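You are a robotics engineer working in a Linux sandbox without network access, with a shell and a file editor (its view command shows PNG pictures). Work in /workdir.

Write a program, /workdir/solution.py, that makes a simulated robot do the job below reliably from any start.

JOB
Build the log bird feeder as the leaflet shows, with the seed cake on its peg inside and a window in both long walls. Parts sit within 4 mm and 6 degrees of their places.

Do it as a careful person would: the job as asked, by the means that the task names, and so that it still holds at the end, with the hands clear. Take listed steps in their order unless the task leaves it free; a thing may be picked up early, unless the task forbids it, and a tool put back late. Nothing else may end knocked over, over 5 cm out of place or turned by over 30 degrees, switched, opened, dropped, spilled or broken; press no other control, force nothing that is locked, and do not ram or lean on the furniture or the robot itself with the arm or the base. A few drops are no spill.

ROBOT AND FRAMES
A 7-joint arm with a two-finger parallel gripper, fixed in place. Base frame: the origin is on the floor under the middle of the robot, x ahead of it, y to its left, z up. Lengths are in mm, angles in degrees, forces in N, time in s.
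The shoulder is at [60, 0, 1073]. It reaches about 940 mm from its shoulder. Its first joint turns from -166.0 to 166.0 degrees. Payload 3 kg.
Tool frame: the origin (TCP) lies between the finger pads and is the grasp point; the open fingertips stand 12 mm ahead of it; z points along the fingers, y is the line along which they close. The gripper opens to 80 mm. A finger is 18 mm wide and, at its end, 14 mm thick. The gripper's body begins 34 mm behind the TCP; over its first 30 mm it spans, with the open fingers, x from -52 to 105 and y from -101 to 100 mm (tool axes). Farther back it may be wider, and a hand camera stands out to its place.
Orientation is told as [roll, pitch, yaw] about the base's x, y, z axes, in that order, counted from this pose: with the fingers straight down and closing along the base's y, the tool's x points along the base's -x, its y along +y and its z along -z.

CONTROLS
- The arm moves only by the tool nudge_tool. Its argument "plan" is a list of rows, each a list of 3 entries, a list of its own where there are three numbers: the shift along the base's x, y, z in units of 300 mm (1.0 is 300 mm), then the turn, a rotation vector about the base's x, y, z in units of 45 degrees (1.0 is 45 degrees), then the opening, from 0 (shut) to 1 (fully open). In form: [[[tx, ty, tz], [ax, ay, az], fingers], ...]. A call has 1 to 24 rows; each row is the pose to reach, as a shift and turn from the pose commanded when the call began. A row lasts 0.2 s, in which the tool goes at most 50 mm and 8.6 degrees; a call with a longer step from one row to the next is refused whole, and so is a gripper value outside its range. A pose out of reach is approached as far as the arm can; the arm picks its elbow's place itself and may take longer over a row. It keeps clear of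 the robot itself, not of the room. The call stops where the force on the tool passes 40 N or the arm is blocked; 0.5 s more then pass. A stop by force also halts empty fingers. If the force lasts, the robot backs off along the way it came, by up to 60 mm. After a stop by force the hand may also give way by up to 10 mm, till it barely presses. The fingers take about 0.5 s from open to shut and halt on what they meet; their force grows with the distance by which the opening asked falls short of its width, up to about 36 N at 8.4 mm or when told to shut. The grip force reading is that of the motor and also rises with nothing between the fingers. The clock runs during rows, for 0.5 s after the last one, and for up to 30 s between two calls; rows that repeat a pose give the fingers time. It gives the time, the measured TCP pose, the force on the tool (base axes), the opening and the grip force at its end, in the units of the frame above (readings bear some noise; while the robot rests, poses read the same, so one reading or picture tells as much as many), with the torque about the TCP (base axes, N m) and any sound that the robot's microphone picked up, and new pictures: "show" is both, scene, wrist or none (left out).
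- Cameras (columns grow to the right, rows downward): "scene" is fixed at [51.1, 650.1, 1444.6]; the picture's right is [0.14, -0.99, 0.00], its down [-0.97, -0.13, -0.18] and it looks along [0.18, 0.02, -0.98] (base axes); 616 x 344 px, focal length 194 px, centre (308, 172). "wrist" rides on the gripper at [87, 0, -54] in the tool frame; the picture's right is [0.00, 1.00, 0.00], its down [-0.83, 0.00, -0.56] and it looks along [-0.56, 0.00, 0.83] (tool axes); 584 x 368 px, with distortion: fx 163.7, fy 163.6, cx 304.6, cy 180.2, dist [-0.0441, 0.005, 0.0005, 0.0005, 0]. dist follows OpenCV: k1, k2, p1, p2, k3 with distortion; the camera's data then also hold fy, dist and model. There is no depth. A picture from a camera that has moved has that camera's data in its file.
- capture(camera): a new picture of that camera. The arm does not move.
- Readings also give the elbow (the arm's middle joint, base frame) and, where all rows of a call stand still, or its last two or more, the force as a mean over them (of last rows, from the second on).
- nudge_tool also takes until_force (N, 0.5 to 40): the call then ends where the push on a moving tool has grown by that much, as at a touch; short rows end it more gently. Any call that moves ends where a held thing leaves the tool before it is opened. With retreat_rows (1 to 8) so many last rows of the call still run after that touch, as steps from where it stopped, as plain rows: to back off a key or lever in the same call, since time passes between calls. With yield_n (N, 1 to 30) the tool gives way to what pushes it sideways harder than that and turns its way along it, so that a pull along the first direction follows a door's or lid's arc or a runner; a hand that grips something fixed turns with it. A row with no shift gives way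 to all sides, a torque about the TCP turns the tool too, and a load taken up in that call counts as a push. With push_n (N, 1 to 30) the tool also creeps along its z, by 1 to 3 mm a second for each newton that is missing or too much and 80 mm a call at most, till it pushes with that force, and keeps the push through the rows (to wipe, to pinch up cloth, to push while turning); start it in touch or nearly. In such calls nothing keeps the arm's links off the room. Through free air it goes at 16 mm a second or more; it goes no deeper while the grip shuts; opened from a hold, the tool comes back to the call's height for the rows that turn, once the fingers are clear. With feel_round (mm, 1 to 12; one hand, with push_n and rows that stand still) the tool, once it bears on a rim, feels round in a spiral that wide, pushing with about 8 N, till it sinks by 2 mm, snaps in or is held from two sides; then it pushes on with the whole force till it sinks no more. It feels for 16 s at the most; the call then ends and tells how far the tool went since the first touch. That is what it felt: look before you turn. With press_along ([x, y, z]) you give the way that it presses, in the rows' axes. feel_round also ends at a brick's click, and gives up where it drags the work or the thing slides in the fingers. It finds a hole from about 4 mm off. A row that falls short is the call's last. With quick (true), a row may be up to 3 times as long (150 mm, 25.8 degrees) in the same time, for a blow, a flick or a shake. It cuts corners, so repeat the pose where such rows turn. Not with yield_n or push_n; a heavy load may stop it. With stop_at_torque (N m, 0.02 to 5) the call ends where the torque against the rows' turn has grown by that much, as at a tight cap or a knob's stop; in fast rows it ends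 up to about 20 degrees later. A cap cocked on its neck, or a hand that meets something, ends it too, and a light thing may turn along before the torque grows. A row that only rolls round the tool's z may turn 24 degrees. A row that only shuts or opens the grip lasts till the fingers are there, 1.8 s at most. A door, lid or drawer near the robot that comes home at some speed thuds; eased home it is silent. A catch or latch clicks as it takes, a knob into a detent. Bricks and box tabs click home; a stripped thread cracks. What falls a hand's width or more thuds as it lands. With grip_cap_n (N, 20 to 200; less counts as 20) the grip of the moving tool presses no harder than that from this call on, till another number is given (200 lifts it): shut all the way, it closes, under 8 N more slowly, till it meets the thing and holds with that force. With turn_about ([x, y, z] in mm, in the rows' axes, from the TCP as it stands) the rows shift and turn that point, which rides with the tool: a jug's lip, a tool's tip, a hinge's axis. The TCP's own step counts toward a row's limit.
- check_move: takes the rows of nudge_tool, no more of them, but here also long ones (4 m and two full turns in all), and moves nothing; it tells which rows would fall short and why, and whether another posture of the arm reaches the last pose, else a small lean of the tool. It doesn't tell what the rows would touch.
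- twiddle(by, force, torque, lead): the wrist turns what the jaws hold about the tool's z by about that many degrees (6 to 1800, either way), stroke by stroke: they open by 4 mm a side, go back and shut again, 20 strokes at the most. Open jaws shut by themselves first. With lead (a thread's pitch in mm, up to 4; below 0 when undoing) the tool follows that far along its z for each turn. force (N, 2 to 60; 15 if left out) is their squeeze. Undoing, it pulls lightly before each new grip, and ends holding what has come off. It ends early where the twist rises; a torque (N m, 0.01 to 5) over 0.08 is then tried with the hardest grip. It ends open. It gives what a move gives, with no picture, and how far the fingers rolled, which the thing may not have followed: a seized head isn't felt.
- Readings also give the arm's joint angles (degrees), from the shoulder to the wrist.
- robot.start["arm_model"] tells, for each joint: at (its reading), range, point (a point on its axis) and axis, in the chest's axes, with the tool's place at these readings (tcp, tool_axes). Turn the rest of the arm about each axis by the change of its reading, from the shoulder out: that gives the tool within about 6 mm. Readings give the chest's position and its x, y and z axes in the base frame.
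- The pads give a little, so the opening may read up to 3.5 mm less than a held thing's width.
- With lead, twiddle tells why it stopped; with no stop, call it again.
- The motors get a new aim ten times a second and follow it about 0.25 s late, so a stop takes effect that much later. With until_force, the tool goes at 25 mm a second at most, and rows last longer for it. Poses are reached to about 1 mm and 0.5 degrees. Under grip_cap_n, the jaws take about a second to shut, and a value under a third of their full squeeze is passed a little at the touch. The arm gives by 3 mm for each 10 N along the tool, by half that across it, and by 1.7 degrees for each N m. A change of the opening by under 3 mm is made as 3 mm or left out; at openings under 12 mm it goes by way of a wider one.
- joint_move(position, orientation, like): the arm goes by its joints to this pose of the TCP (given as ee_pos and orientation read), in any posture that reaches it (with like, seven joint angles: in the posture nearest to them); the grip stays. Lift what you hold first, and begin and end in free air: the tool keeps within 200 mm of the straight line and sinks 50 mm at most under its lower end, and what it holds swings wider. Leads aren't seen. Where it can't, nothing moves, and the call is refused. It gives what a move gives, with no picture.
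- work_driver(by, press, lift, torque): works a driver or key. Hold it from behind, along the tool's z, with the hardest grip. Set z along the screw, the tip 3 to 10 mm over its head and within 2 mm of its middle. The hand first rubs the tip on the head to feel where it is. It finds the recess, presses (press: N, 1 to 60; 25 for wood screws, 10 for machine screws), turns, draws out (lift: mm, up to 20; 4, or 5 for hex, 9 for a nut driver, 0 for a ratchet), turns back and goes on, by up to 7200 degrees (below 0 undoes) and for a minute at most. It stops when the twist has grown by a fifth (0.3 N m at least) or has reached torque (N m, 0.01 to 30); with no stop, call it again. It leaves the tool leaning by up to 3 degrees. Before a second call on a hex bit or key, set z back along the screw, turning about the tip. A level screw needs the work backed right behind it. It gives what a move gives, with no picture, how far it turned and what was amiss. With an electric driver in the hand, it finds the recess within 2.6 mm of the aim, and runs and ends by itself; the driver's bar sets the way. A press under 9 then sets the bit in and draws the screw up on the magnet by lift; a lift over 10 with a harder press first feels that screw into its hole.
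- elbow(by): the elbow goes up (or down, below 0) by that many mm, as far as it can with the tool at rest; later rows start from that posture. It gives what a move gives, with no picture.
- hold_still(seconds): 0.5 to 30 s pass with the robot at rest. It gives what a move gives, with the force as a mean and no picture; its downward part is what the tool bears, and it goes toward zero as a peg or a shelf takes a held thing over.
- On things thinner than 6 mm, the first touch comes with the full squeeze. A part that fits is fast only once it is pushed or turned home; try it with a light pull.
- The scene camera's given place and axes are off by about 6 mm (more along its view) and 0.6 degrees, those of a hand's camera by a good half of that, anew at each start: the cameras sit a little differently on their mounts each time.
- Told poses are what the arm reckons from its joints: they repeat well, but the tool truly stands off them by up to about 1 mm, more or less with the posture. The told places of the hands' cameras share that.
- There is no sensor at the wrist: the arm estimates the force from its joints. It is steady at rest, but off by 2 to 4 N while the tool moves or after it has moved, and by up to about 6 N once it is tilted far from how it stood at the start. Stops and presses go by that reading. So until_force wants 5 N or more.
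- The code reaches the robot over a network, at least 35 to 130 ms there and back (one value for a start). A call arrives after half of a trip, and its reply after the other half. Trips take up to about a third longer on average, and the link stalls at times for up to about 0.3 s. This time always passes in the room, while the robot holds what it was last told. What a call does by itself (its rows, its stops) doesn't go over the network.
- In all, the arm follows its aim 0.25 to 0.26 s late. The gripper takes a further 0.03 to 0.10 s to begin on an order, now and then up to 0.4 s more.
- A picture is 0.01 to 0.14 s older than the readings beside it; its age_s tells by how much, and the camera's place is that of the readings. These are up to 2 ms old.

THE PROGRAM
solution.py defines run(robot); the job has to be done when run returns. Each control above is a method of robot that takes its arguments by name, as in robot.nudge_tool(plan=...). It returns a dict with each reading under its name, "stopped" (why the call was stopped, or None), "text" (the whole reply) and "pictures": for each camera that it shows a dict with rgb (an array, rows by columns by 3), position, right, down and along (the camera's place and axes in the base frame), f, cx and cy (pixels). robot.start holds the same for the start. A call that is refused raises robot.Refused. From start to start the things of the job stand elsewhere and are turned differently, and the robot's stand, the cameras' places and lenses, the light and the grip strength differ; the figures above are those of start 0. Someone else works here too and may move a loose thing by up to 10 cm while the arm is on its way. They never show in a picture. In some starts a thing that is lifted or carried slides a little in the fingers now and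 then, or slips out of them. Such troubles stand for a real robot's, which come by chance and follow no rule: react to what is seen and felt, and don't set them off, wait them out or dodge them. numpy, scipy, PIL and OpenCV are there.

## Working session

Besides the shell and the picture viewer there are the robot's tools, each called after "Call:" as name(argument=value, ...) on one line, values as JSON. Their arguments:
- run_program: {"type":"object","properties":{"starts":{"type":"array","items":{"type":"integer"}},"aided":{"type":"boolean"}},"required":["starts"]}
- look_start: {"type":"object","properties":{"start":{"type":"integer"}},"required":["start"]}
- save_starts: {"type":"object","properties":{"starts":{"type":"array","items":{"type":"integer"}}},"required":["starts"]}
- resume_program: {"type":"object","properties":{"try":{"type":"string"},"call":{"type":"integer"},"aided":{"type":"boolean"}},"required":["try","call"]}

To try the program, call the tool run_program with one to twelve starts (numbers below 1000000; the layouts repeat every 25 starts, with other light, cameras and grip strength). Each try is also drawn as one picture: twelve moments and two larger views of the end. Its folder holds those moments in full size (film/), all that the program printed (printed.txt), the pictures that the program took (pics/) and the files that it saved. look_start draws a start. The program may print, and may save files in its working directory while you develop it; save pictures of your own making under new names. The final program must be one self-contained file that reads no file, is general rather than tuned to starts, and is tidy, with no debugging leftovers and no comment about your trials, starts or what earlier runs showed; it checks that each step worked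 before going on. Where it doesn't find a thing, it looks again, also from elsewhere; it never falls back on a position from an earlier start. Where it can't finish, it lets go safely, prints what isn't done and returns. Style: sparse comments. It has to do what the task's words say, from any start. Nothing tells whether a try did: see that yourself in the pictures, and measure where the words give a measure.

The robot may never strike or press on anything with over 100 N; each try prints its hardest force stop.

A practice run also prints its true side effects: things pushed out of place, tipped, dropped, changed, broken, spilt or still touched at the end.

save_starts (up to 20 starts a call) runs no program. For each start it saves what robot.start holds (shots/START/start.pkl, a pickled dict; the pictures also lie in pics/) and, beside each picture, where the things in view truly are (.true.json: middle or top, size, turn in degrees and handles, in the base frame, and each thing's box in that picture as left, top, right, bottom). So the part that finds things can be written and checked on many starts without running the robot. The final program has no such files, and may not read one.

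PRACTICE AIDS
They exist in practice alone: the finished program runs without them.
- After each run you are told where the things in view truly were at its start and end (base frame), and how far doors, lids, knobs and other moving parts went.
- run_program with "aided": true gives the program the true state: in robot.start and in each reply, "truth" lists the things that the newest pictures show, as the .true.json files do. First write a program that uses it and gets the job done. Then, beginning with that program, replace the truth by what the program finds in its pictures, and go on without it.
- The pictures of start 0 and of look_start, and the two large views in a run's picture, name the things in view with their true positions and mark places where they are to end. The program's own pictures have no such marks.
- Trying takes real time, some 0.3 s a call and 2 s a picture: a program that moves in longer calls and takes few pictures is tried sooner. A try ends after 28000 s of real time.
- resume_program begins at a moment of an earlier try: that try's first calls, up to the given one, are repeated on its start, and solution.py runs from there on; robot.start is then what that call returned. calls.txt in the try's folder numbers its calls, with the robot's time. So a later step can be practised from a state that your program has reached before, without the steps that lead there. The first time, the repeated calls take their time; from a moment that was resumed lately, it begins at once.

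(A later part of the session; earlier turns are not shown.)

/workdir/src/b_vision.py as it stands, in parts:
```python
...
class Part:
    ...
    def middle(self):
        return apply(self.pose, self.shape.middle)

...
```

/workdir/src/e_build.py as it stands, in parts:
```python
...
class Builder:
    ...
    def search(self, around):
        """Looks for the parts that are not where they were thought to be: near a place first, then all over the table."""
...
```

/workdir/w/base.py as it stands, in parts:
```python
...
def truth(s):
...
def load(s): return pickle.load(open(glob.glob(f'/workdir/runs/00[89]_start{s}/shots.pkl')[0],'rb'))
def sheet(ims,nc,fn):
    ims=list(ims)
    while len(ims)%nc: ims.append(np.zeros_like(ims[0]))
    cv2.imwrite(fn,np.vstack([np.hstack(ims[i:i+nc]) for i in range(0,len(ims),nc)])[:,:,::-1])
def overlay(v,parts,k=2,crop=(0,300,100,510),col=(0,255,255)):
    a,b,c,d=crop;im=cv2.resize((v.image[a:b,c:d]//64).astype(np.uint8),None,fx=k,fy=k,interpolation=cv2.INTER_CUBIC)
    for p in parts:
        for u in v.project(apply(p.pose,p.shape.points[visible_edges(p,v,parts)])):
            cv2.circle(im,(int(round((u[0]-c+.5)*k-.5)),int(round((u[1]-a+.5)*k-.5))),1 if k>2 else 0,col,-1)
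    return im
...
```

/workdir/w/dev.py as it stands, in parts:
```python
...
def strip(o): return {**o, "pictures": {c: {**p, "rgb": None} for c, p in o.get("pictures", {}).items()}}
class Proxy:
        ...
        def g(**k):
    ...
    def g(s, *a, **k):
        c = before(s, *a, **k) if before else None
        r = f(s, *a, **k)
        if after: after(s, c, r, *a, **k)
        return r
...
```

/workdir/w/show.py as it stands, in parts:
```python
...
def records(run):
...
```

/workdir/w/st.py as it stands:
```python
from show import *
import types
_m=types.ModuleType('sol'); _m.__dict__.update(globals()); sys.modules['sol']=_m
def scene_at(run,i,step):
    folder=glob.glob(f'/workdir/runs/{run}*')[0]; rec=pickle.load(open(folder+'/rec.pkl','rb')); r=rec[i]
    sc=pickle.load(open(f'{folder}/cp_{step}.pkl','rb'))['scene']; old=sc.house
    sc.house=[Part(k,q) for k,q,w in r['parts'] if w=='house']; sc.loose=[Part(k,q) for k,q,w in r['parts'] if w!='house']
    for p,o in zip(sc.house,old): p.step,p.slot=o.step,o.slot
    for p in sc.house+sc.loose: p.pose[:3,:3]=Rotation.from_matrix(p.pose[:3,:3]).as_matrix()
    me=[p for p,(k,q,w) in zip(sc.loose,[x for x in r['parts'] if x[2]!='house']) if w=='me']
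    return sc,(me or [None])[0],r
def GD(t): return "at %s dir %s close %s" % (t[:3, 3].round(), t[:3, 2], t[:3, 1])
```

View /workdir/w/a.png

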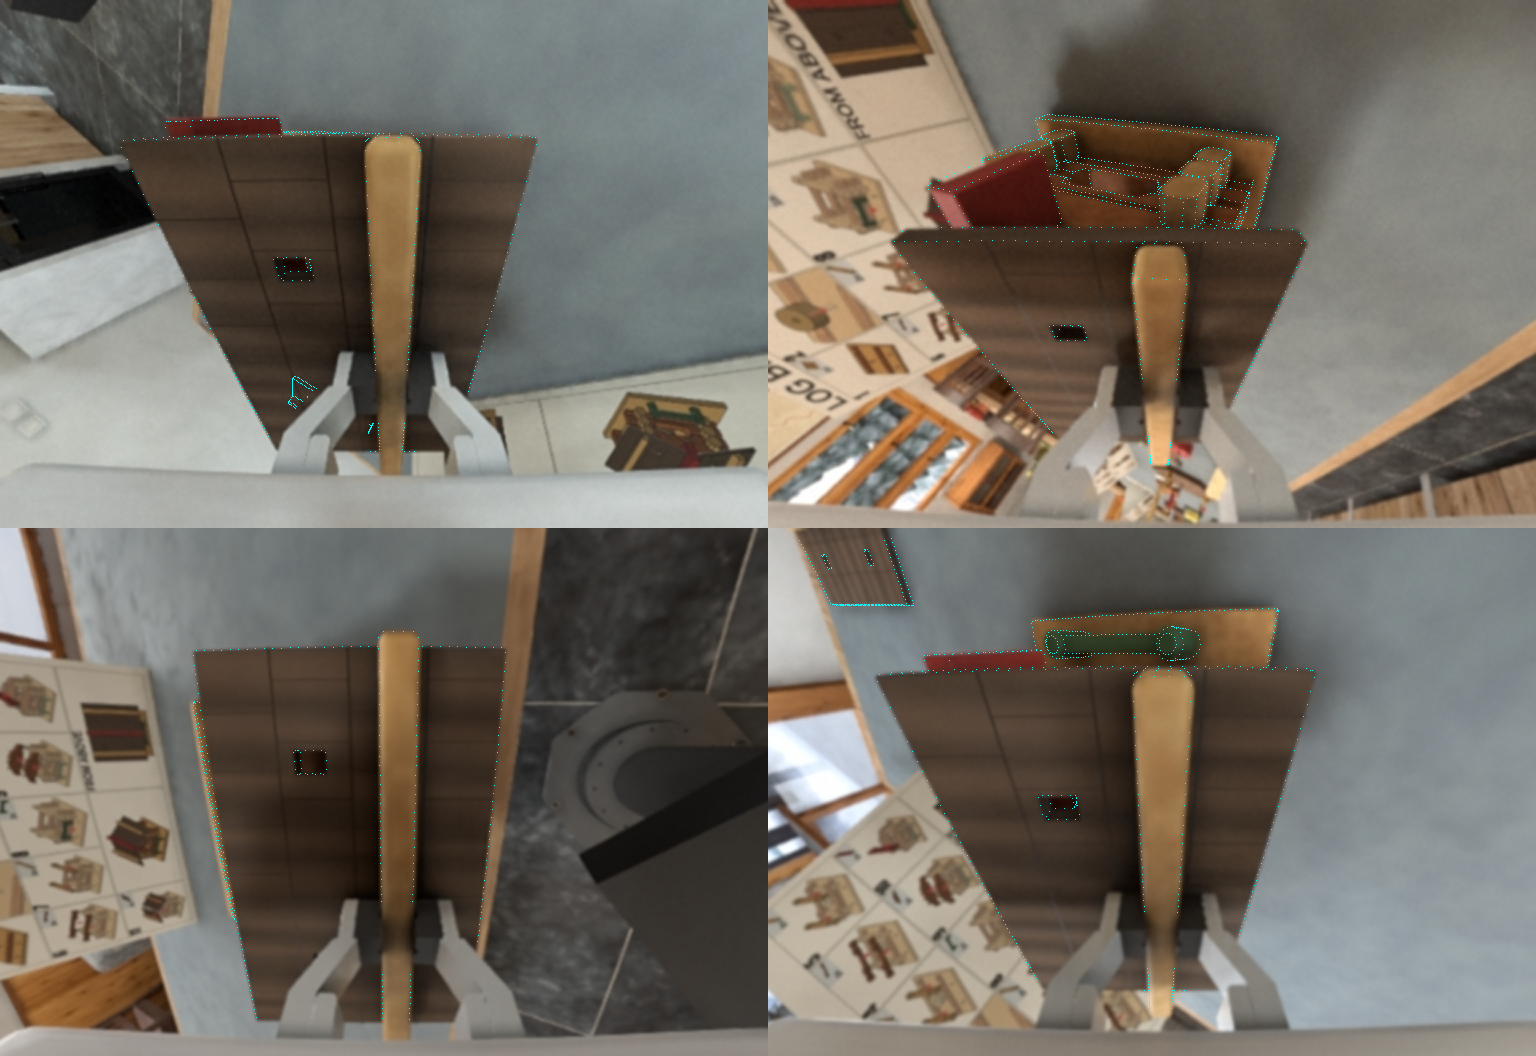

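```bash
cd /workdir/w; grep -A22 'STEP 7' ../runs/034_start203/log.txt | cut -c1-170; echo; grep -A42 'STEP 7' ../runs/034_start224/log.txt | cut -c1-170; echo; grep -A16 'STEP 2' ../runs/034_start222/log.txt | tail -6 | cut -c1-200;  grep -B3 -A8 'SET ASIDE' ../runs/034_start222/log.txt | head -30 | cut -c1-230; echo; grep -B4 -A10 'BACK OFF' ../runs/034_start204/log.txt | cut -c1-170
```

```text
 259  427  942 === STEP 7 gable
 259  427  942 pick gable [670. 278. 765.] c0.0 at [ 0.  0. 26.] dir [ 0.  0. -1.] close [0. 1. 0.] open 40
 261  431  947   there True gable 0.52 [-0.21  0.44  0.   -0.    0.   -0.25]
 264  435  952   grip 17.6 22.9
 267  439  962   held 0.48 [-0.4   0.06 -0.72 -0.25  1.01  0.06] w 17.6
 267  439  962   house True [-0.1   0.05 -0.07  0.    0.    0.  ]
 267  439  962   slot [ 0.03  0.01  0.    0.   -0.   -0.2 ]
 268  440  966   insert from [ 0.09 -0.17  8.79 -0.24  0.31  0.04]
 269  442  971      down [-0.04 -0.38  2.19 -0.04 -0.29  0.14] [-1.9, -0.6, 1.3]
 270  444  979      ring [-0.17 -0.43  2.09 -0.14  0.01  0.24] [-2.2, -0.4, 2.4]
 271  447  988      ring [ 0.78 -0.72  1.79 -0.14  0.11  0.14] [-0.6, -2.3, 4.1]
 271  447  988   inserted
 275  452 1000   house True [ 0.26  0.04 -0.02  0.    0.   -0.17]
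 275  452 1000   slot [ 0.07 -0.    0.    0.   -0.   -0.21]
 275  452 1000   SEARCH [('notch-up log', 1)] [470.85 124.95 841.43]
 277  454 1007    spotted 1 (260, 0.55, (0,)) []
 281  463 1017   house False [0. 0. 0. 0. 0. 0.]
 281  463 1017   GONE [('floor', array([529.68, 123.8 , 757.64]))]
 289  474 1036   HOUSE MOVED [ 0.59 -0.11 -0.32  0.   -0.   -0.14]
 291  480 1066    spotted 4 (260, 0.4, (0, 25, 60, 95)) []
 305  520 1133    spotted 7 (2000, 0.15, (0, 25)) []
 305  520 1133   SEARCHED [] missing [('notch-up log', 1)]
 305  520 1133   NOT SEATED 0.18 [-0.65  0.25 -0.67  0.71  1.37  0.18]

 231  394  900 === STEP 7 gable
 231  394  901 pick gable [571. 462. 765.] c3.7 at [-18.   0.  50.] dir [ 0.  0. -1.] close [0. 1. 0.] open 40
 233  398  907   there True gable 0.61 [ 0.29  0.09 -0.   -0.   -0.   -0.05]
 236  402  913   grip 17.0 40.9
 237  403  916   SET ASIDE
 238  403  917   held 0.44 [-0.39 -0.49 -0.17 -0.63  0.48  0.07] w 17.0
 240  407  925   held 0.46 [ 0.    0.07  0.2   0.04 -0.09 -0.1 ] w 17.0
 245  413  935   there True gable 0.53 [-0.31  0.01  0.    0.   -0.   -0.49]
 245  413  935 pick gable [400. 608. 765.] c0.0 at [ 0.  0. 26.] dir [ 0.  0. -1.] close [0. 1. 0.] open 40
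 247  415  937   there True gable 0.51 [ 0.04  0.2  -0.   -0.   -0.    0.02]
 250  419  943   grip 17.7 40.8
 253  424  953   held 0.53 [-0.69 -0.21 -0.62 -0.05  0.77 -0.06] w 17.7
 253  424  953   house True [-0.04  0.01  0.47 -0.   -0.    0.  ]
 253  424  953   slot [ 0.08 -0.28  0.    0.    0.   -0.34]
 254  425  955   insert from [-0.46  0.17  8.56  0.15  0.17  0.14]
 255  427  961      down [-0.16  0.24  1.65  0.15 -0.33 -0.26] [-1.2, -3.3, -0.8]
 256  429  968      ring [ 0.9   0.13  0.65  0.05 -0.33 -0.26] [-1.7, -3.0, 0.8]
 257  430  971      down [ 0.34 -0.15  0.06  0.05 -0.03 -0.36] [-1.8, -3.2, 3.9]
 257  430  971   inserted
 261  434  979   house True [-0.03 -0.48  0.1  -0.   -0.   -0.14]
 261  434  979   slot [-0.03  0.24  0.   -0.   -0.   -0.31]
 261  434  979   seated 0.55 [ 0.53 -0.19  0.   -0.   -0.   -0.01]
 261  434  979 pick gable [431. 539. 765.] c1.6 at [36.  0. 27.] dir [-0.17  0.   -0.98] close [0. 1. 0.] open 40
 263  438  986   there True gable 0.71 [ 0.31  0.02  0.    0.   -0.    0.05]
 266  443  991   grip 17.7 40.7
 269  448 1002   held 0.61 [-0.32  0.04  0.31  0.07  0.2  -0.07] w 17.7
 269  448 1003   house True [ 0.02 -0.05 -0.93 -0.    0.    0.03]
 269  448 1003   slot [-0.36 -0.23  0.    0.    0.   -0.31]
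 270  450 1005   insert from [-0.54  0.41  9.82  0.07 -0.   -0.13]
 271  452 1010      down [-0.09 -0.08  1.86 -0.03  0.7  -0.21] [0.2, -2.2, 5.3]
 272  454 1018      ring [ 0.19  0.34  2.17  0.07  0.4  -0.13] [0.3, -2.2, 1.3]
 273  456 1029      ring [ 0.95 -0.08  2.21  0.07  0.3  -0.13] [-0.1, -3.2, 0.7]
 273  456 1029   inserted
 277  460 1041   house True [ 0.62  0.07 -0.22  0.    0.    0.  ]
 277  460 1041   slot [ 0.2   0.24  0.   -0.   -0.   -0.28]
 277  460 1041   SEARCH [('notch-up log', 1)] [449.96 322.35 842.58]
 279  464 1049    spotted 1 (260, 0.55, (0,)) []
 285  476 1080    spotted 4 (260, 0.4, (0, 25, 60, 95)) []
 299  507 1143    spotted 7 (2000, 0.15, (0, 25)) []
 299  507 1143   SEARCHED [] missing [('notch-up log', 1)]
 299  507 1143   NOT SEATED 0.16 [ 0.34  0.48  0.32  0.12 -0.83 -0.42]
 301  530 1167   straighten [49.0, 3.5, 51.9, 116.6, -3.2, 61.2, 2.5] [80.2, 2.3, 20.0, 116.7, -0.9, 61.0, 0.8]
 301  530 1167   SEARCH [('notch-up log', 1)] [470.77 343.16 757.47]

 113  227  617   inserted
 117  230  626   house True [ 0.08 -0.13 -0.25 -0.    0.   -0.1 ]
 117  230  626   slot [ 0.05 -0.02 -0.   -0.    0.    0.23]
 117  230  626   seated 0.63 [ 0.16 -0.24 -0.   -0.    0.   -0.06]
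 117  230  627 pick notch-up log [385. 443. 753.] c76.0 at [-27.   0.   2.] dir [ 0.71 -0.    0.71] close [0. 1. 0.] open 40
 120  237  635   there True notch-up log 0.63 [ 0.83 -0.36 -0.    0.    0.    0.13]
 117  230  627 pick notch-up log [385. 443. 753.] c76.0 at [-27.   0.   2.] dir [ 0.71 -0.    0.71] close [0. 1. 0.] open 40
 120  237  635   there True notch-up log 0.63 [ 0.83 -0.36 -0.    0.    0.    0.13]
 123  242  641   grip 17.5 34.3
 124  243  643   SET ASIDE
 125  243  644   held 0.79 [-0.26 -0.13 -0.98  0.08 -0.18  0.07] w 17.5
 127  247  655   held 0.68 [ 0.7   0.09  0.32  0.19 -0.02  0.11] w 17.5
 132  253  666   there True notch-up log 0.67 [-0.97  0.25  0.33 -0.07  0.39  0.06]
 132  253  666 pick notch-up log [388. 440. 825.] c29.0 at [-54.  -0.  16.] dir [ 0.71  0.   -0.71] close [ 0. -1.  0.] open 40
 135  260  675   there True notch-up log 0.56 [ 2.   -0.92  1.42 -0.52 -0.27 -0.16]
 138  265  681   grip 17.5 34.0
 139  266  683   SET ASIDE
 140  266  684   held 0.64 [ 0.53 -0.07 -0.63  0.04 -0.48 -0.16] w 17.5
 142  269  693   straighten [45.4, 30.4, 16.9, 100.6, 163.2, -32.5, -165.9] [44.6, 29.2, 17.6, 101.2, 163.4, -32.7, -166.1]
 143  270  695   TRAVEL FAILED [597.16  64.48 778.05  85.82  44.43   0.07] [557.03  57.07 908.91   0.73 -18.9    0.1 ] [44.5, 29.3, 17.8, 101.3, 163.4, -32.6, -166.4] ['row 1 (row 1: joint 5, 6 at its end (1 is at the shoulder); s
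 144  271  697   SET ASIDE
 145  271  698   held 0.66 [0.33 0.12 0.14 0.07 0.24 0.07] w 17.5
 147  273  703   straighten [43.3, 28.2, 19.0, 102.0, 163.6, -32.5, -167.5] [43.1, 26.7, 19.4, 102.8, 163.3, -32.7, -167.0]
 148  273  705   TRAVEL FAILED [600.99  66.3  777.68  68.99  44.67   0.16] [553.87  57.29 925.61   1.91 -20.1   -0.3 ] [42.9, 26.7, 19.7, 102.9, 163.3, -32.6, -167.5] ['row 1 (row 1: joint 5, 6 at its end (1 is at the shoulder); s
 149  274  708   SET ASIDE
 150  274  709   held 0.63 [-0.16 -0.    0.08 -0.01  0.13 -0.07] w 17.5
 152  276  713   straighten [41.7, 25.6, 21.0, 103.7, 163.5, -32.4, -168.6] [40.7, 24.5, 21.8, 104.0, 163.9, -32.8, -169.0]
 153  277  715   TRAVEL FAILED [598.19  67.07 777.48  83.28  44.81   0.14] [550.44  57.44 940.63   3.16 -21.1   -0.1 ] [40.5, 24.6, 22.1, 104.1, 163.9, -32.6, -169.4] ['row 1 (row 1: joint 5, 6 at its end (1 is at the shoulder); s
 154  277  717   SET ASIDE
 155  277  718   held 0.66 [ 0.06 -0.06 -0.05  0.06 -0.1   0.04] w 17.5
 157  279  723   straighten [38.4, 23.6, 24.1, 104.9, 164.6, -32.4, -172.0] [38.2, 22.3, 24.4, 105.5, 164.4, -32.5, -171.7]
 158  280  725   TRAVEL FAILED [520.8   57.87 777.62 182.5   44.71   0.23] [545.15  57.44 952.55   7.16 -21.6   -0.6 ] [36.6, 22.9, 25.8, 105.3, 164.7, -32.9, -174.4] ['row 1 (row 1: joint 5, 6 at its end (1 is at the shoulder); s
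 159  281  727   SET ASIDE
 160  281  728   held 0.71 [0.02 0.19 0.04 0.05 0.05 0.03] w 17.5
 162  282  732   straighten [35.6, 21.7, 27.0, 106.2, 164.4, -32.4, -173.2] [34.8, 20.5, 27.8, 106.4, 164.7, -32.8, -172.9]
 163  283  734   TRAVEL FAILED [596.84  60.81 777.53 -90.42  44.76   0.3 ] [543.03  57.52 967.71   5.38 -23.1   -0.5 ] [35.3, 20.6, 27.4, 106.6, 164.3, -32.5, -171.9] ['row 1 (row 1: joint 5, 6 at its end (1 is at the shoulder); s

 304  530 1123   seated 0.61 [-0.47  1.01  0.45  0.    0.15 -0.33]
 304  530 1123 pick roof half [675. 583. 750.] c6.0 at [-27.  17.  22.] dir [ 0.34  0.   -0.94] close [0. 1. 0.] open 33
 306  534 1129   there True roof half 0.77 [ 0.63 -0.01  0.   -0.    0.    0.05]
 309  539 1134   grip 0.0 21.8
 310  541 1135   BACK OFF [ 0.24 -0.42  0.07 -0.08 -0.1   0.05] 33.0
 311  542 1136   SEARCH [] [675.36 583.31 749.82]
 313  544 1140    spotted 1 (260, 0.55, (0,)) []
 313  544 1140   SEARCHED [] missing []
 313  544 1140   PICK FAILED 79.6
 313  544 1140 pick roof half [675. 583. 750.] c9.1 at [-27.  17.  24.] dir [ 0.17 -0.14 -0.98] close [ 0.02  0.99 -0.14] open 22
 315  546 1143   there False roof half 0.77 [ 0.  0.  0.  0.  0. -0.]
 315  546 1143   SEARCH [('roof half', 1)] [675.36 583.31 749.82]
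 317  548 1147    spotted 1 (260, 0.55, (0,)) [('roof half', array([726., 524., 750.]), 0.72, array([-0.,  0.,  1.]), False)]
 317  548 1147   SEARCHED [('roof half', array([726., 524., 750.]), 0.72, array([-0.,  0.,  1.]), False)] missing []
 317  548 1147   PICK FAILED 80.0
```

```bash
cd /workdir/w; cat > t9.py <<'EOF'
from st import *
print([(p.kind,p.middle.round()) for p in truth(22) if 'notch' in p.kind])
sc=pickle.load(open('/workdir/runs/034_start222/cp_0.pkl','rb'))['scene']
print([(p.kind,p.middle.round(),round(p.score,2)) for p in sc.loose if 'notch' in p.kind])
ims=[]
for run in ('034_start224','034_start203'):
    rec,get=records(run)
    ks=[i for i,r in enumerate(rec) if r['tag']=='spot']
    i=ks[0]; print([(k,rec[k]['tag']) for k in range(i-4,i+3)])
    for k in (i-2,i-1,i):
        r,v,P=get(k); ims.append(overlay(v,P if k!=i else [],2,(20,300,150,450)))
sheet(ims,3,'a.png')
EOF
OMP_NUM_THREADS=1 python3 t9.py
```

```text
[('notch-up log', array([381., 648., 752.])), ('notch-up log', array([264., 396., 752.])), ('notch-down log', array([384., 442., 752.])), ('notch-down log', array([439., 399., 752.]))]
[('notch-down log', array([385., 443., 753.]), 0.69), ('notch-down log', array([440., 400., 753.]), 0.62), ('notch-up log', array([265., 396., 753.]), 0.58), ('notch-down log', array([383., 648., 753.]), 0.46)]
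[(71, 'there'), (72, 'held'), (73, 'slot'), (74, 'slot'), (75, 'spot'), (76, 'spot'), (77, 'spot')]
[(65, 'there'), (66, 'held'), (67, 'slot'), (68, 'slot'), (69, 'spot'), (70, 'gone'), (71, 'spot')]
```

View /workdir/w/a.png

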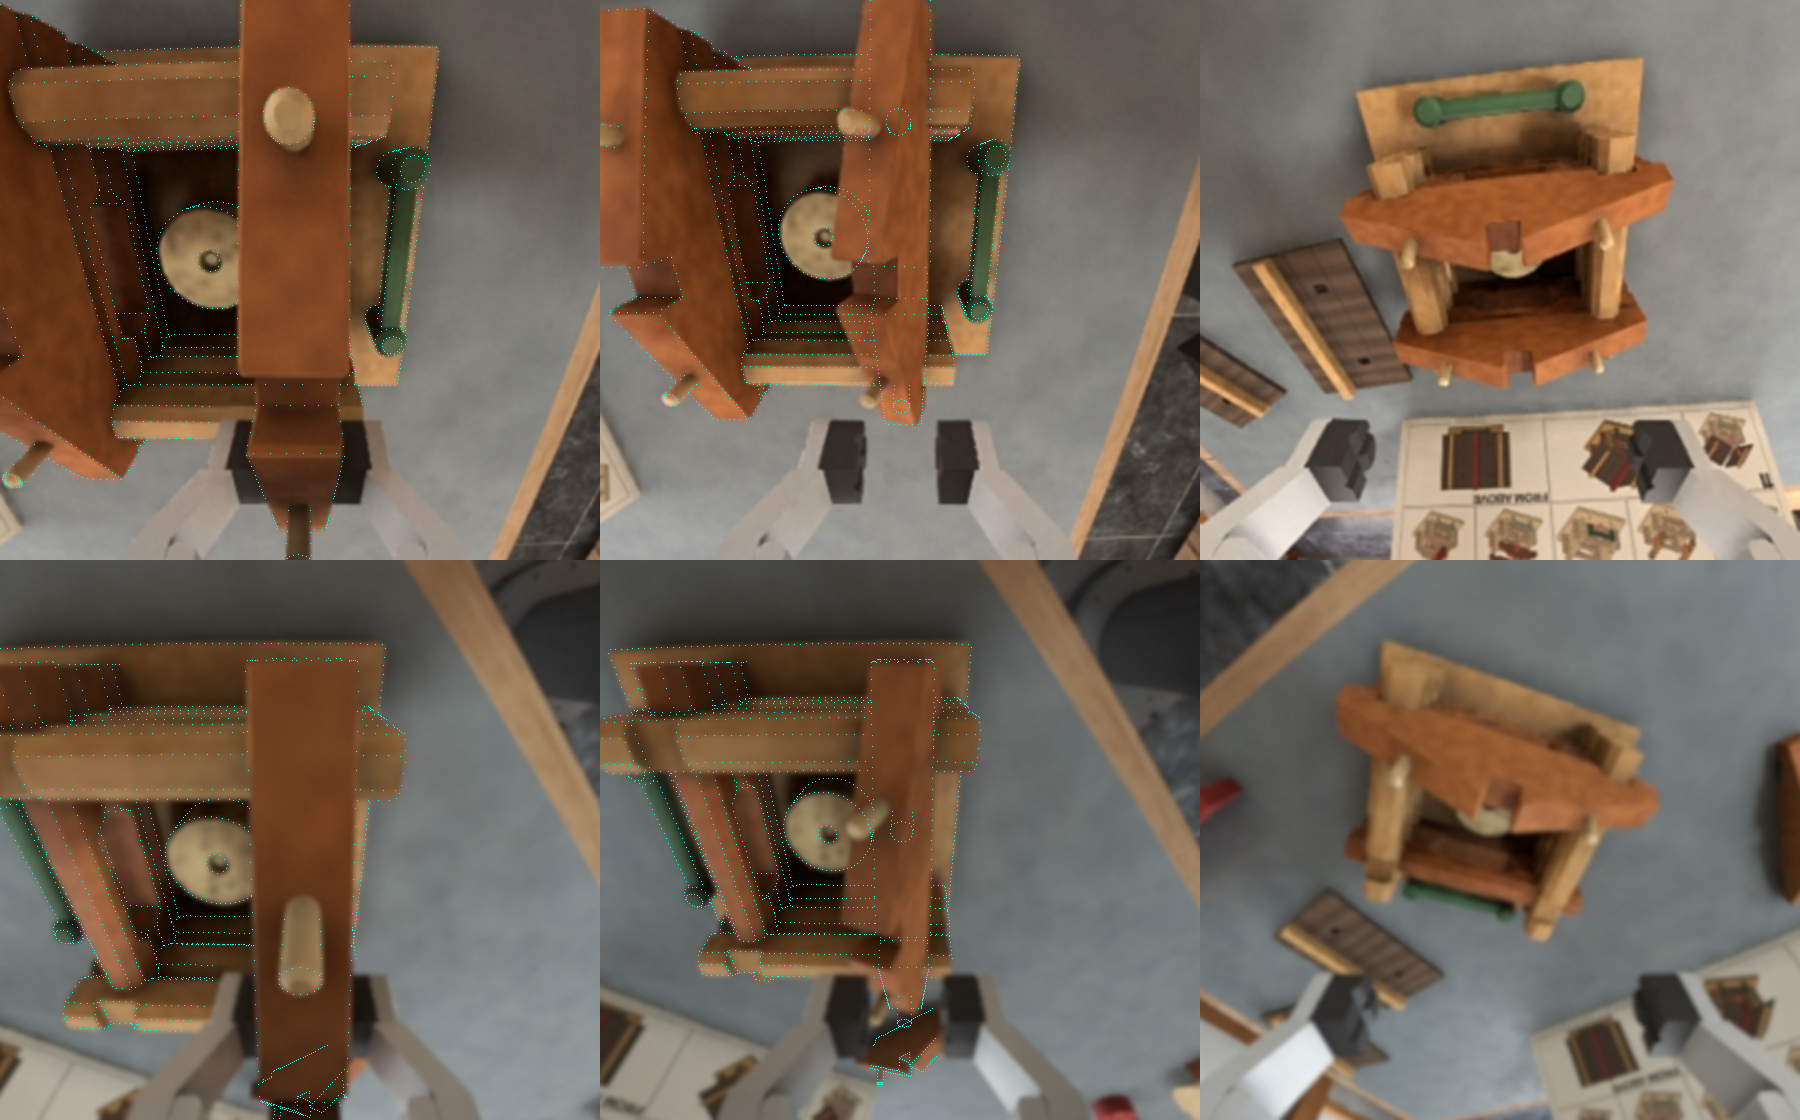

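```bash
cd /workdir/w; cat > ins2.py <<'EOF'
import glob,re,sys,collections
import numpy as np
res=collections.defaultdict(list)
for run in sys.argv[1:]:
  for f in sorted(glob.glob(f'/workdir/runs/{run}_*/log.txt')):
    cur=None;kind=None;grip=''
    for l in open(f):
        t=l[15:]
        if t.startswith('pick'):
            kind=re.match(r'pick (.*?) \[',t).group(1); g=re.search(r'at \[(.*?)\] dir \[(.*?)\]',t); grip='x%d z%d p%.0f'%(float(g.group(1).split()[0]),float(g.group(1).split()[2]),np.degrees(np.arcsin(float(g.group(2).split()[0]))))
        elif 'insert from' in t: cur=[]
        elif cur is not None and (' down ' in t or ' ring ' in t):
            v=[float(x) for x in re.search(r'\[(.*?)\]',t).group(1).split()]; F=float(t.split(',')[-1].strip(' ]\n'))
            cur.append('%s%.1f(%.0f)'%('' if 'down' in t else 'r',v[2],F))
        elif cur is not None and ('inserted' in t or 'INSERT' in t):
            res[kind].append((f.split('start')[1][:3],grip,' '.join(cur)+('' if 'inserted' in t else ' FAIL'))); cur=None
        elif 'NOT SEATED' in t: res[kind][-1]=res[kind][-1]+('NOT SEATED',)
for k,v in res.items():
    plain=[float(x[2].split('(')[0]) for x in v if ' ' not in x[2]]
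    print('##',k,len(v),'plain',len(plain),np.round(np.percentile(plain,[0,10,50,90,100]),1) if plain else '')
    for x in v:
        if ' ' in x[2] or len(x)>3: print('   ',*x)
EOF
python3 ins2.py 034
```

```text
## cake 12 plain 12 [-1.7 -1.6 -1.1 -0.6 -0.5]
## short log 69 plain 46 [-0.3  0.   0.3  0.7  1. ]
    201 x0 z18 p10 6.3(1) r4.5(-3) 0.7(-1)
    203 x-18 z20 p0 6.3(-2) r4.3(-3) 0.7(2)
    203 x-9 z20 p0 6.4(1) r4.6(-0) 0.3(6)
    204 x0 z20 p0 6.1(0) r4.4(-1) 0.7(1)
    204 x0 z20 p0 1.7(-0) r1.6(3) r1.7(3)
    206 x18 z20 p0 6.6(3) r5.9(5) r4.7(1) 0.8(3)
    208 x0 z20 p0 6.1(3) r4.4(2) 0.4(3)
    208 x-9 z20 p0 6.4(1) r4.4(1) 0.5(2)
    208 x0 z20 p0 6.1(2) r4.0(1) 0.5(3)
    209 x0 z20 p0 6.7(0) r5.0(-0) 0.7(5)
    209 x0 z20 p0 6.1(0) r6.0(3) r4.4(-2) 0.3(-1)
    209 x0 z20 p0 6.5(1) r6.4(4) r6.3(2) r4.7(0) 0.5(6)
    209 x0 z20 p0 4.9(-1) r4.8(1) r3.2(-2) 0.9(5)
    209 x0 z23 p0 3.7(1) r3.2(4) r1.9(1) 0.6(0)
    209 x-18 z25 p20 5.5(-0) r3.9(-1) 0.1(4)
    210 x0 z20 p0 5.5(1) r4.2(-1) 0.2(4)
    214 x0 z20 p0 6.2(3) r6.0(4) r5.1(0) 0.6(2)
    214 x0 z20 p0 6.3(2) r6.3(4) r4.4(1) 0.5(2)
    220 x0 z20 p0 2.3(4) r2.3(4) r2.0(4) r2.0(5) r2.1(5) FAIL
    220 x0 z20 p0 1.3(3) r1.0(6) r1.2(3)
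    223 x0 z20 p0 5.7(0) r3.5(0) -0.0(1)
    223 x-18 z20 p0 6.7(2) r4.5(0) 0.5(3)
    224 x0 z20 p0 5.8(-1) r4.6(0) 1.0(5)
## notch-up log 23 plain 18 [-0.2 -0.   0.2  0.6  0.8]
    203 x-36 z20 p0 6.0(-1) r4.8(0) 2.0(0) r1.8(2) r1.8(3)
    204 x36 z20 p0 2.3(0) r2.3(3) r1.6(3) r1.3(2) 1.2(7)
    206 x-36 z20 p0 5.9(0) r4.0(-0) 0.3(2)
    208 x-36 z20 p0 6.1(3) r6.0(6) r6.0(4) r5.7(5) r4.4(2) -0.0(2)
    220 x-36 z21 p10 5.6(1) r4.5(0) 0.2(5)
## notch-down log 22 plain 21 [-0.5 -0.3  0.1  0.5  0.8]
    206 x-27 z23 p0 6.2(3) r5.9(8) r4.8(5) 4.2(6) r2.5(2) 0.5(3)
## perch 11 plain 9 [0.1 0.4 0.8 1.1 1.2]
    206 x0 z32 p0 12.9(1) r11.2(1) 1.1(2)
    224 x0 z32 p0 1.7(1) r1.6(3) r1.6(3)
## gable 20 plain 11 [-1.1 -1.  -0.6 -0.2  0.3]
    203 x0 z26 p0 2.2(1) r2.1(2) r1.8(4) NOT SEATED
    206 x0 z26 p0 2.3(2) r2.2(5) r1.4(2) 1.0(6)
    206 x0 z26 p0 6.3(3) r6.2(4) r5.8(4) r4.6(2) 0.3(3)
    208 x0 z26 p0 2.8(3) r2.4(5) r2.1(5) r0.9(0) -0.6(5)
    214 x0 z26 p0 5.1(2) r2.8(-1) -0.5(4)
    223 x18 z26 p0 6.0(3) r5.0(4) 3.8(4) r3.6(7) r3.5(8) r3.5(7) r2.4(1) -0.1(3)
    223 x0 z26 p0 4.2(-1) r3.0(2) -0.5(6)
    224 x0 z26 p0 1.6(-1) r0.7(1) 0.1(4)
    224 x36 z27 p-10 1.9(5) r2.2(1) r2.2(1) NOT SEATED
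## ridge 8 plain 7 [-0.6 -0.1  0.6  0.8  1. ]
    210 x0 z20 p0 1.4(2) r1.3(5) r1.3(4)
## roof half 9 plain 8 [0.1 0.4 0.6 0.9 1. ]
    214 x0 z20 p0 16.6(-1) r15.9(-1) r15.8(-1) r15.4(-0) 0.4(4)
```

```bash
cd /workdir/w; cat > ins3.py <<'EOF'
import glob,re,sys,collections
import numpy as np
np.set_printoptions(precision=1,suppress=True,linewidth=220)
res=collections.defaultdict(list)
vec=lambda t:np.array([float(x) for x in re.search(r'\[(.*?)\]',t).group(1).split()])
for run in sys.argv[1:]:
  for f in sorted(glob.glob(f'/workdir/runs/{run}_*/log.txt')):
    for l in open(f):
        t=l[15:]
        if t.startswith('pick'):
            kind=re.match(r'pick (.*?) \[',t).group(1); d=np.zeros(6); x=float(re.search(r'at \[(.*?)\]',t).group(1).split()[0]); first=None; dh=0
        elif t.startswith('  held'): d=d+vec(t)
        elif ' down ' in t or ' ring ' in t: lv=vec(t)[2]; first=first if first is not None else vec(t)
        elif 'inserted' in t: res[kind].append((lv,lv-(d[2]-np.radians(d[4])*x),*d,first[2]-lv,int(f.split('start')[1][:3])))
for k,v in res.items():
    v=np.array(v); print('##',k,len(v)); print(' vision',np.sort(v[:,0])); print(' kinem ',np.sort(v[:,1])); print(' held mean',v[:,2:8].mean(0),'sd',v[:,2:8].std(0))
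EOF
python3 ins3.py 034
```

```text
## cake 12
 vision [-1.7 -1.6 -1.6 -1.5 -1.2 -1.1 -1.1 -1.1 -1.  -0.7 -0.6 -0.5]
 kinem  [-1.7 -1.5 -1.5 -1.2 -1.1 -1.1 -0.7 -0.7 -0.6 -0.3 -0.2 -0.1]
 held mean [-0.   0.1 -0.3  0.2  0.4 -0. ] sd [0.1 0.4 0.4 0.3 0.5 0. ]
## short log 68
 vision [-0.3 -0.1 -0.  -0.   0.   0.   0.   0.   0.1  0.1  0.1  0.1  0.1  0.2  0.2  0.2  0.2  0.2  0.2  0.2  0.2  0.2  0.2  0.3  0.3  0.3  0.3  0.3  0.3  0.4  0.4  0.4  0.4  0.4  0.4  0.4  0.4  0.4  0.5  0.5  0.5  0.5  0.5
  0.5  0.5  0.5  0.5  0.6  0.6  0.6  0.6  0.6  0.6  0.7  0.7  0.7  0.7  0.7  0.7  0.7  0.8  0.8  0.9  0.9  1.   1.   1.2  1.7]
 kinem  [-1.8 -1.3 -0.9 -0.8 -0.8 -0.7 -0.6 -0.6 -0.6 -0.6 -0.6 -0.6 -0.5 -0.5 -0.5 -0.4 -0.4 -0.4 -0.4 -0.4 -0.4 -0.4 -0.4 -0.3 -0.3 -0.3 -0.3 -0.3 -0.3 -0.2 -0.2 -0.2 -0.1 -0.1 -0.1 -0.1 -0.1 -0.1 -0.  -0.  -0.  -0.  -0.
  0.   0.1  0.1  0.1  0.1  0.1  0.1  0.1  0.1  0.2  0.2  0.2  0.2  0.3  0.3  0.3  0.4  0.4  0.4  0.5  0.5  0.7  0.9  2.4  3.9]
 held mean [-0.1  0.1  0.5  0.  -0.  -0. ] sd [0.4 0.3 0.7 0.2 0.3 0.2]
## notch-up log 23
 vision [-0.2 -0.1 -0.  -0.  -0.   0.   0.   0.   0.1  0.2  0.2  0.2  0.2  0.2  0.3  0.3  0.3  0.3  0.6  0.7  0.8  1.2  1.8]
 kinem  [-1.5 -0.5 -0.5 -0.4 -0.4 -0.3 -0.3 -0.3 -0.3 -0.3 -0.2 -0.   0.   0.   0.   0.1  0.3  0.4  0.5  0.5  0.5  0.8  1. ]
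 held mean [-0.1  0.1  0.2 -0.   0.  -0.1] sd [0.6 0.3 0.5 0.4 0.6 0.2]
## notch-down log 22
 vision [-0.5 -0.3 -0.3 -0.3 -0.2 -0.2 -0.2 -0.1 -0.1  0.   0.1  0.1  0.1  0.1  0.1  0.3  0.4  0.4  0.5  0.5  0.6  0.8]
 kinem  [-1.  -1.  -0.7 -0.6 -0.6 -0.5 -0.4 -0.4 -0.4 -0.4 -0.3 -0.3 -0.3 -0.3 -0.3 -0.  -0.   0.   0.1  0.1  0.6  0.7]
 held mean [-0.2  0.2  0.3  0.  -0.1  0. ] sd [0.3 0.2 0.5 0.1 0.4 0.2]
## perch 11
 vision [0.1 0.5 0.6 0.8 0.8 0.9 1.  1.1 1.1 1.2 1.6]
 kinem  [-0.9  0.2  0.5  0.7  0.8  0.9  1.   1.   1.1  1.1  3.1]
 held mean [ 0.   0.   0.  -0.1 -0.  -0. ] sd [0.4 0.2 0.9 0.2 0.2 0.1]
## gable 20
 vision [-1.1 -1.  -0.9 -0.8 -0.8 -0.6 -0.6 -0.5 -0.5 -0.4 -0.3 -0.2 -0.2 -0.1  0.1  0.3  0.3  1.   1.8  2.2]
 kinem  [-0.7 -0.3 -0.3 -0.2 -0.1 -0.1 -0.1 -0.1 -0.   0.1  0.1  0.3  0.3  0.3  0.6  0.7  0.8  1.8  2.   2.5]
 held mean [-0.3  0.2 -0.5  0.1  0.6 -0.1] sd [0.6 0.5 0.6 0.6 0.6 0.2]
## ridge 8
 vision [-0.6  0.3  0.5  0.6  0.7  0.7  1.   1.3]
 kinem  [-0.6 -0.5 -0.5 -0.1  0.2  0.2  0.6  0.6]
 held mean [-0.2  0.1  0.6 -0.1  0.2  0. ] sd [0.4 0.4 0.4 0.4 0.6 0.1]
## roof half 9
 vision [0.1 0.4 0.5 0.5 0.6 0.7 0.8 0.9 1. ]
 kinem  [-0.6 -0.1 -0.   0.2  0.3  0.3  0.6  0.7  0.8]
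 held mean [-0.  -0.2  0.2  0.1  0.2 -0. ] sd [0.4 0.2 0.6 0.1 0.8 0.1]
```

```bash
cd /workdir/w; tail -12 ../runs/034_start201/log.txt | cut -c1-200; cat > t9.py <<'EOF'
from st import *
ims=[]
rec,get=records('034_start201')
for k in (-2,-1):
    r,v,P=get(len(rec)+k); print(r['tag']); ims.append(overlay(v,P,2.5,(20,300,130,470)))
sheet(ims,2,'a.png')
EOF
OMP_NUM_THREADS=1 python3 t9.py
```

```text
 249  451  881   there True gable 0.58 [ 0.09 -0.18  0.   -0.    0.   -0.02]
 252  456  886   grip 17.5 37.8
 255  460  895   held 0.56 [ 0.23 -0.49 -0.71 -0.26 -0.27 -0.09] w 17.5
 255  460  895   house True [-0.22 -0.15 -0.1  -0.    0.   -0.08]
 255  460  895   slot [-0.07 -0.15  0.   -0.    0.   -0.11]
 256  461  897   insert from [ 0.42 -0.13  8.78  0.04  0.03 -0.18]
 257  463  900      down [-0.09 -0.12 -0.82  0.04 -0.17 -0.18] [-0.9, -0.7, 1.5]
 257  463  900   inserted
 261  466  909   house True [-0.01  0.   -0.38 -0.    0.    0.04]
 261  466  909   slot [ 0.07  0.09  0.    0.   -0.   -0.14]
 261  466  909   seated 0.59 [-0.11 -0.3   0.    0.   -0.   -0.05]
 262  470  912 END pics 70
slot
seated
```

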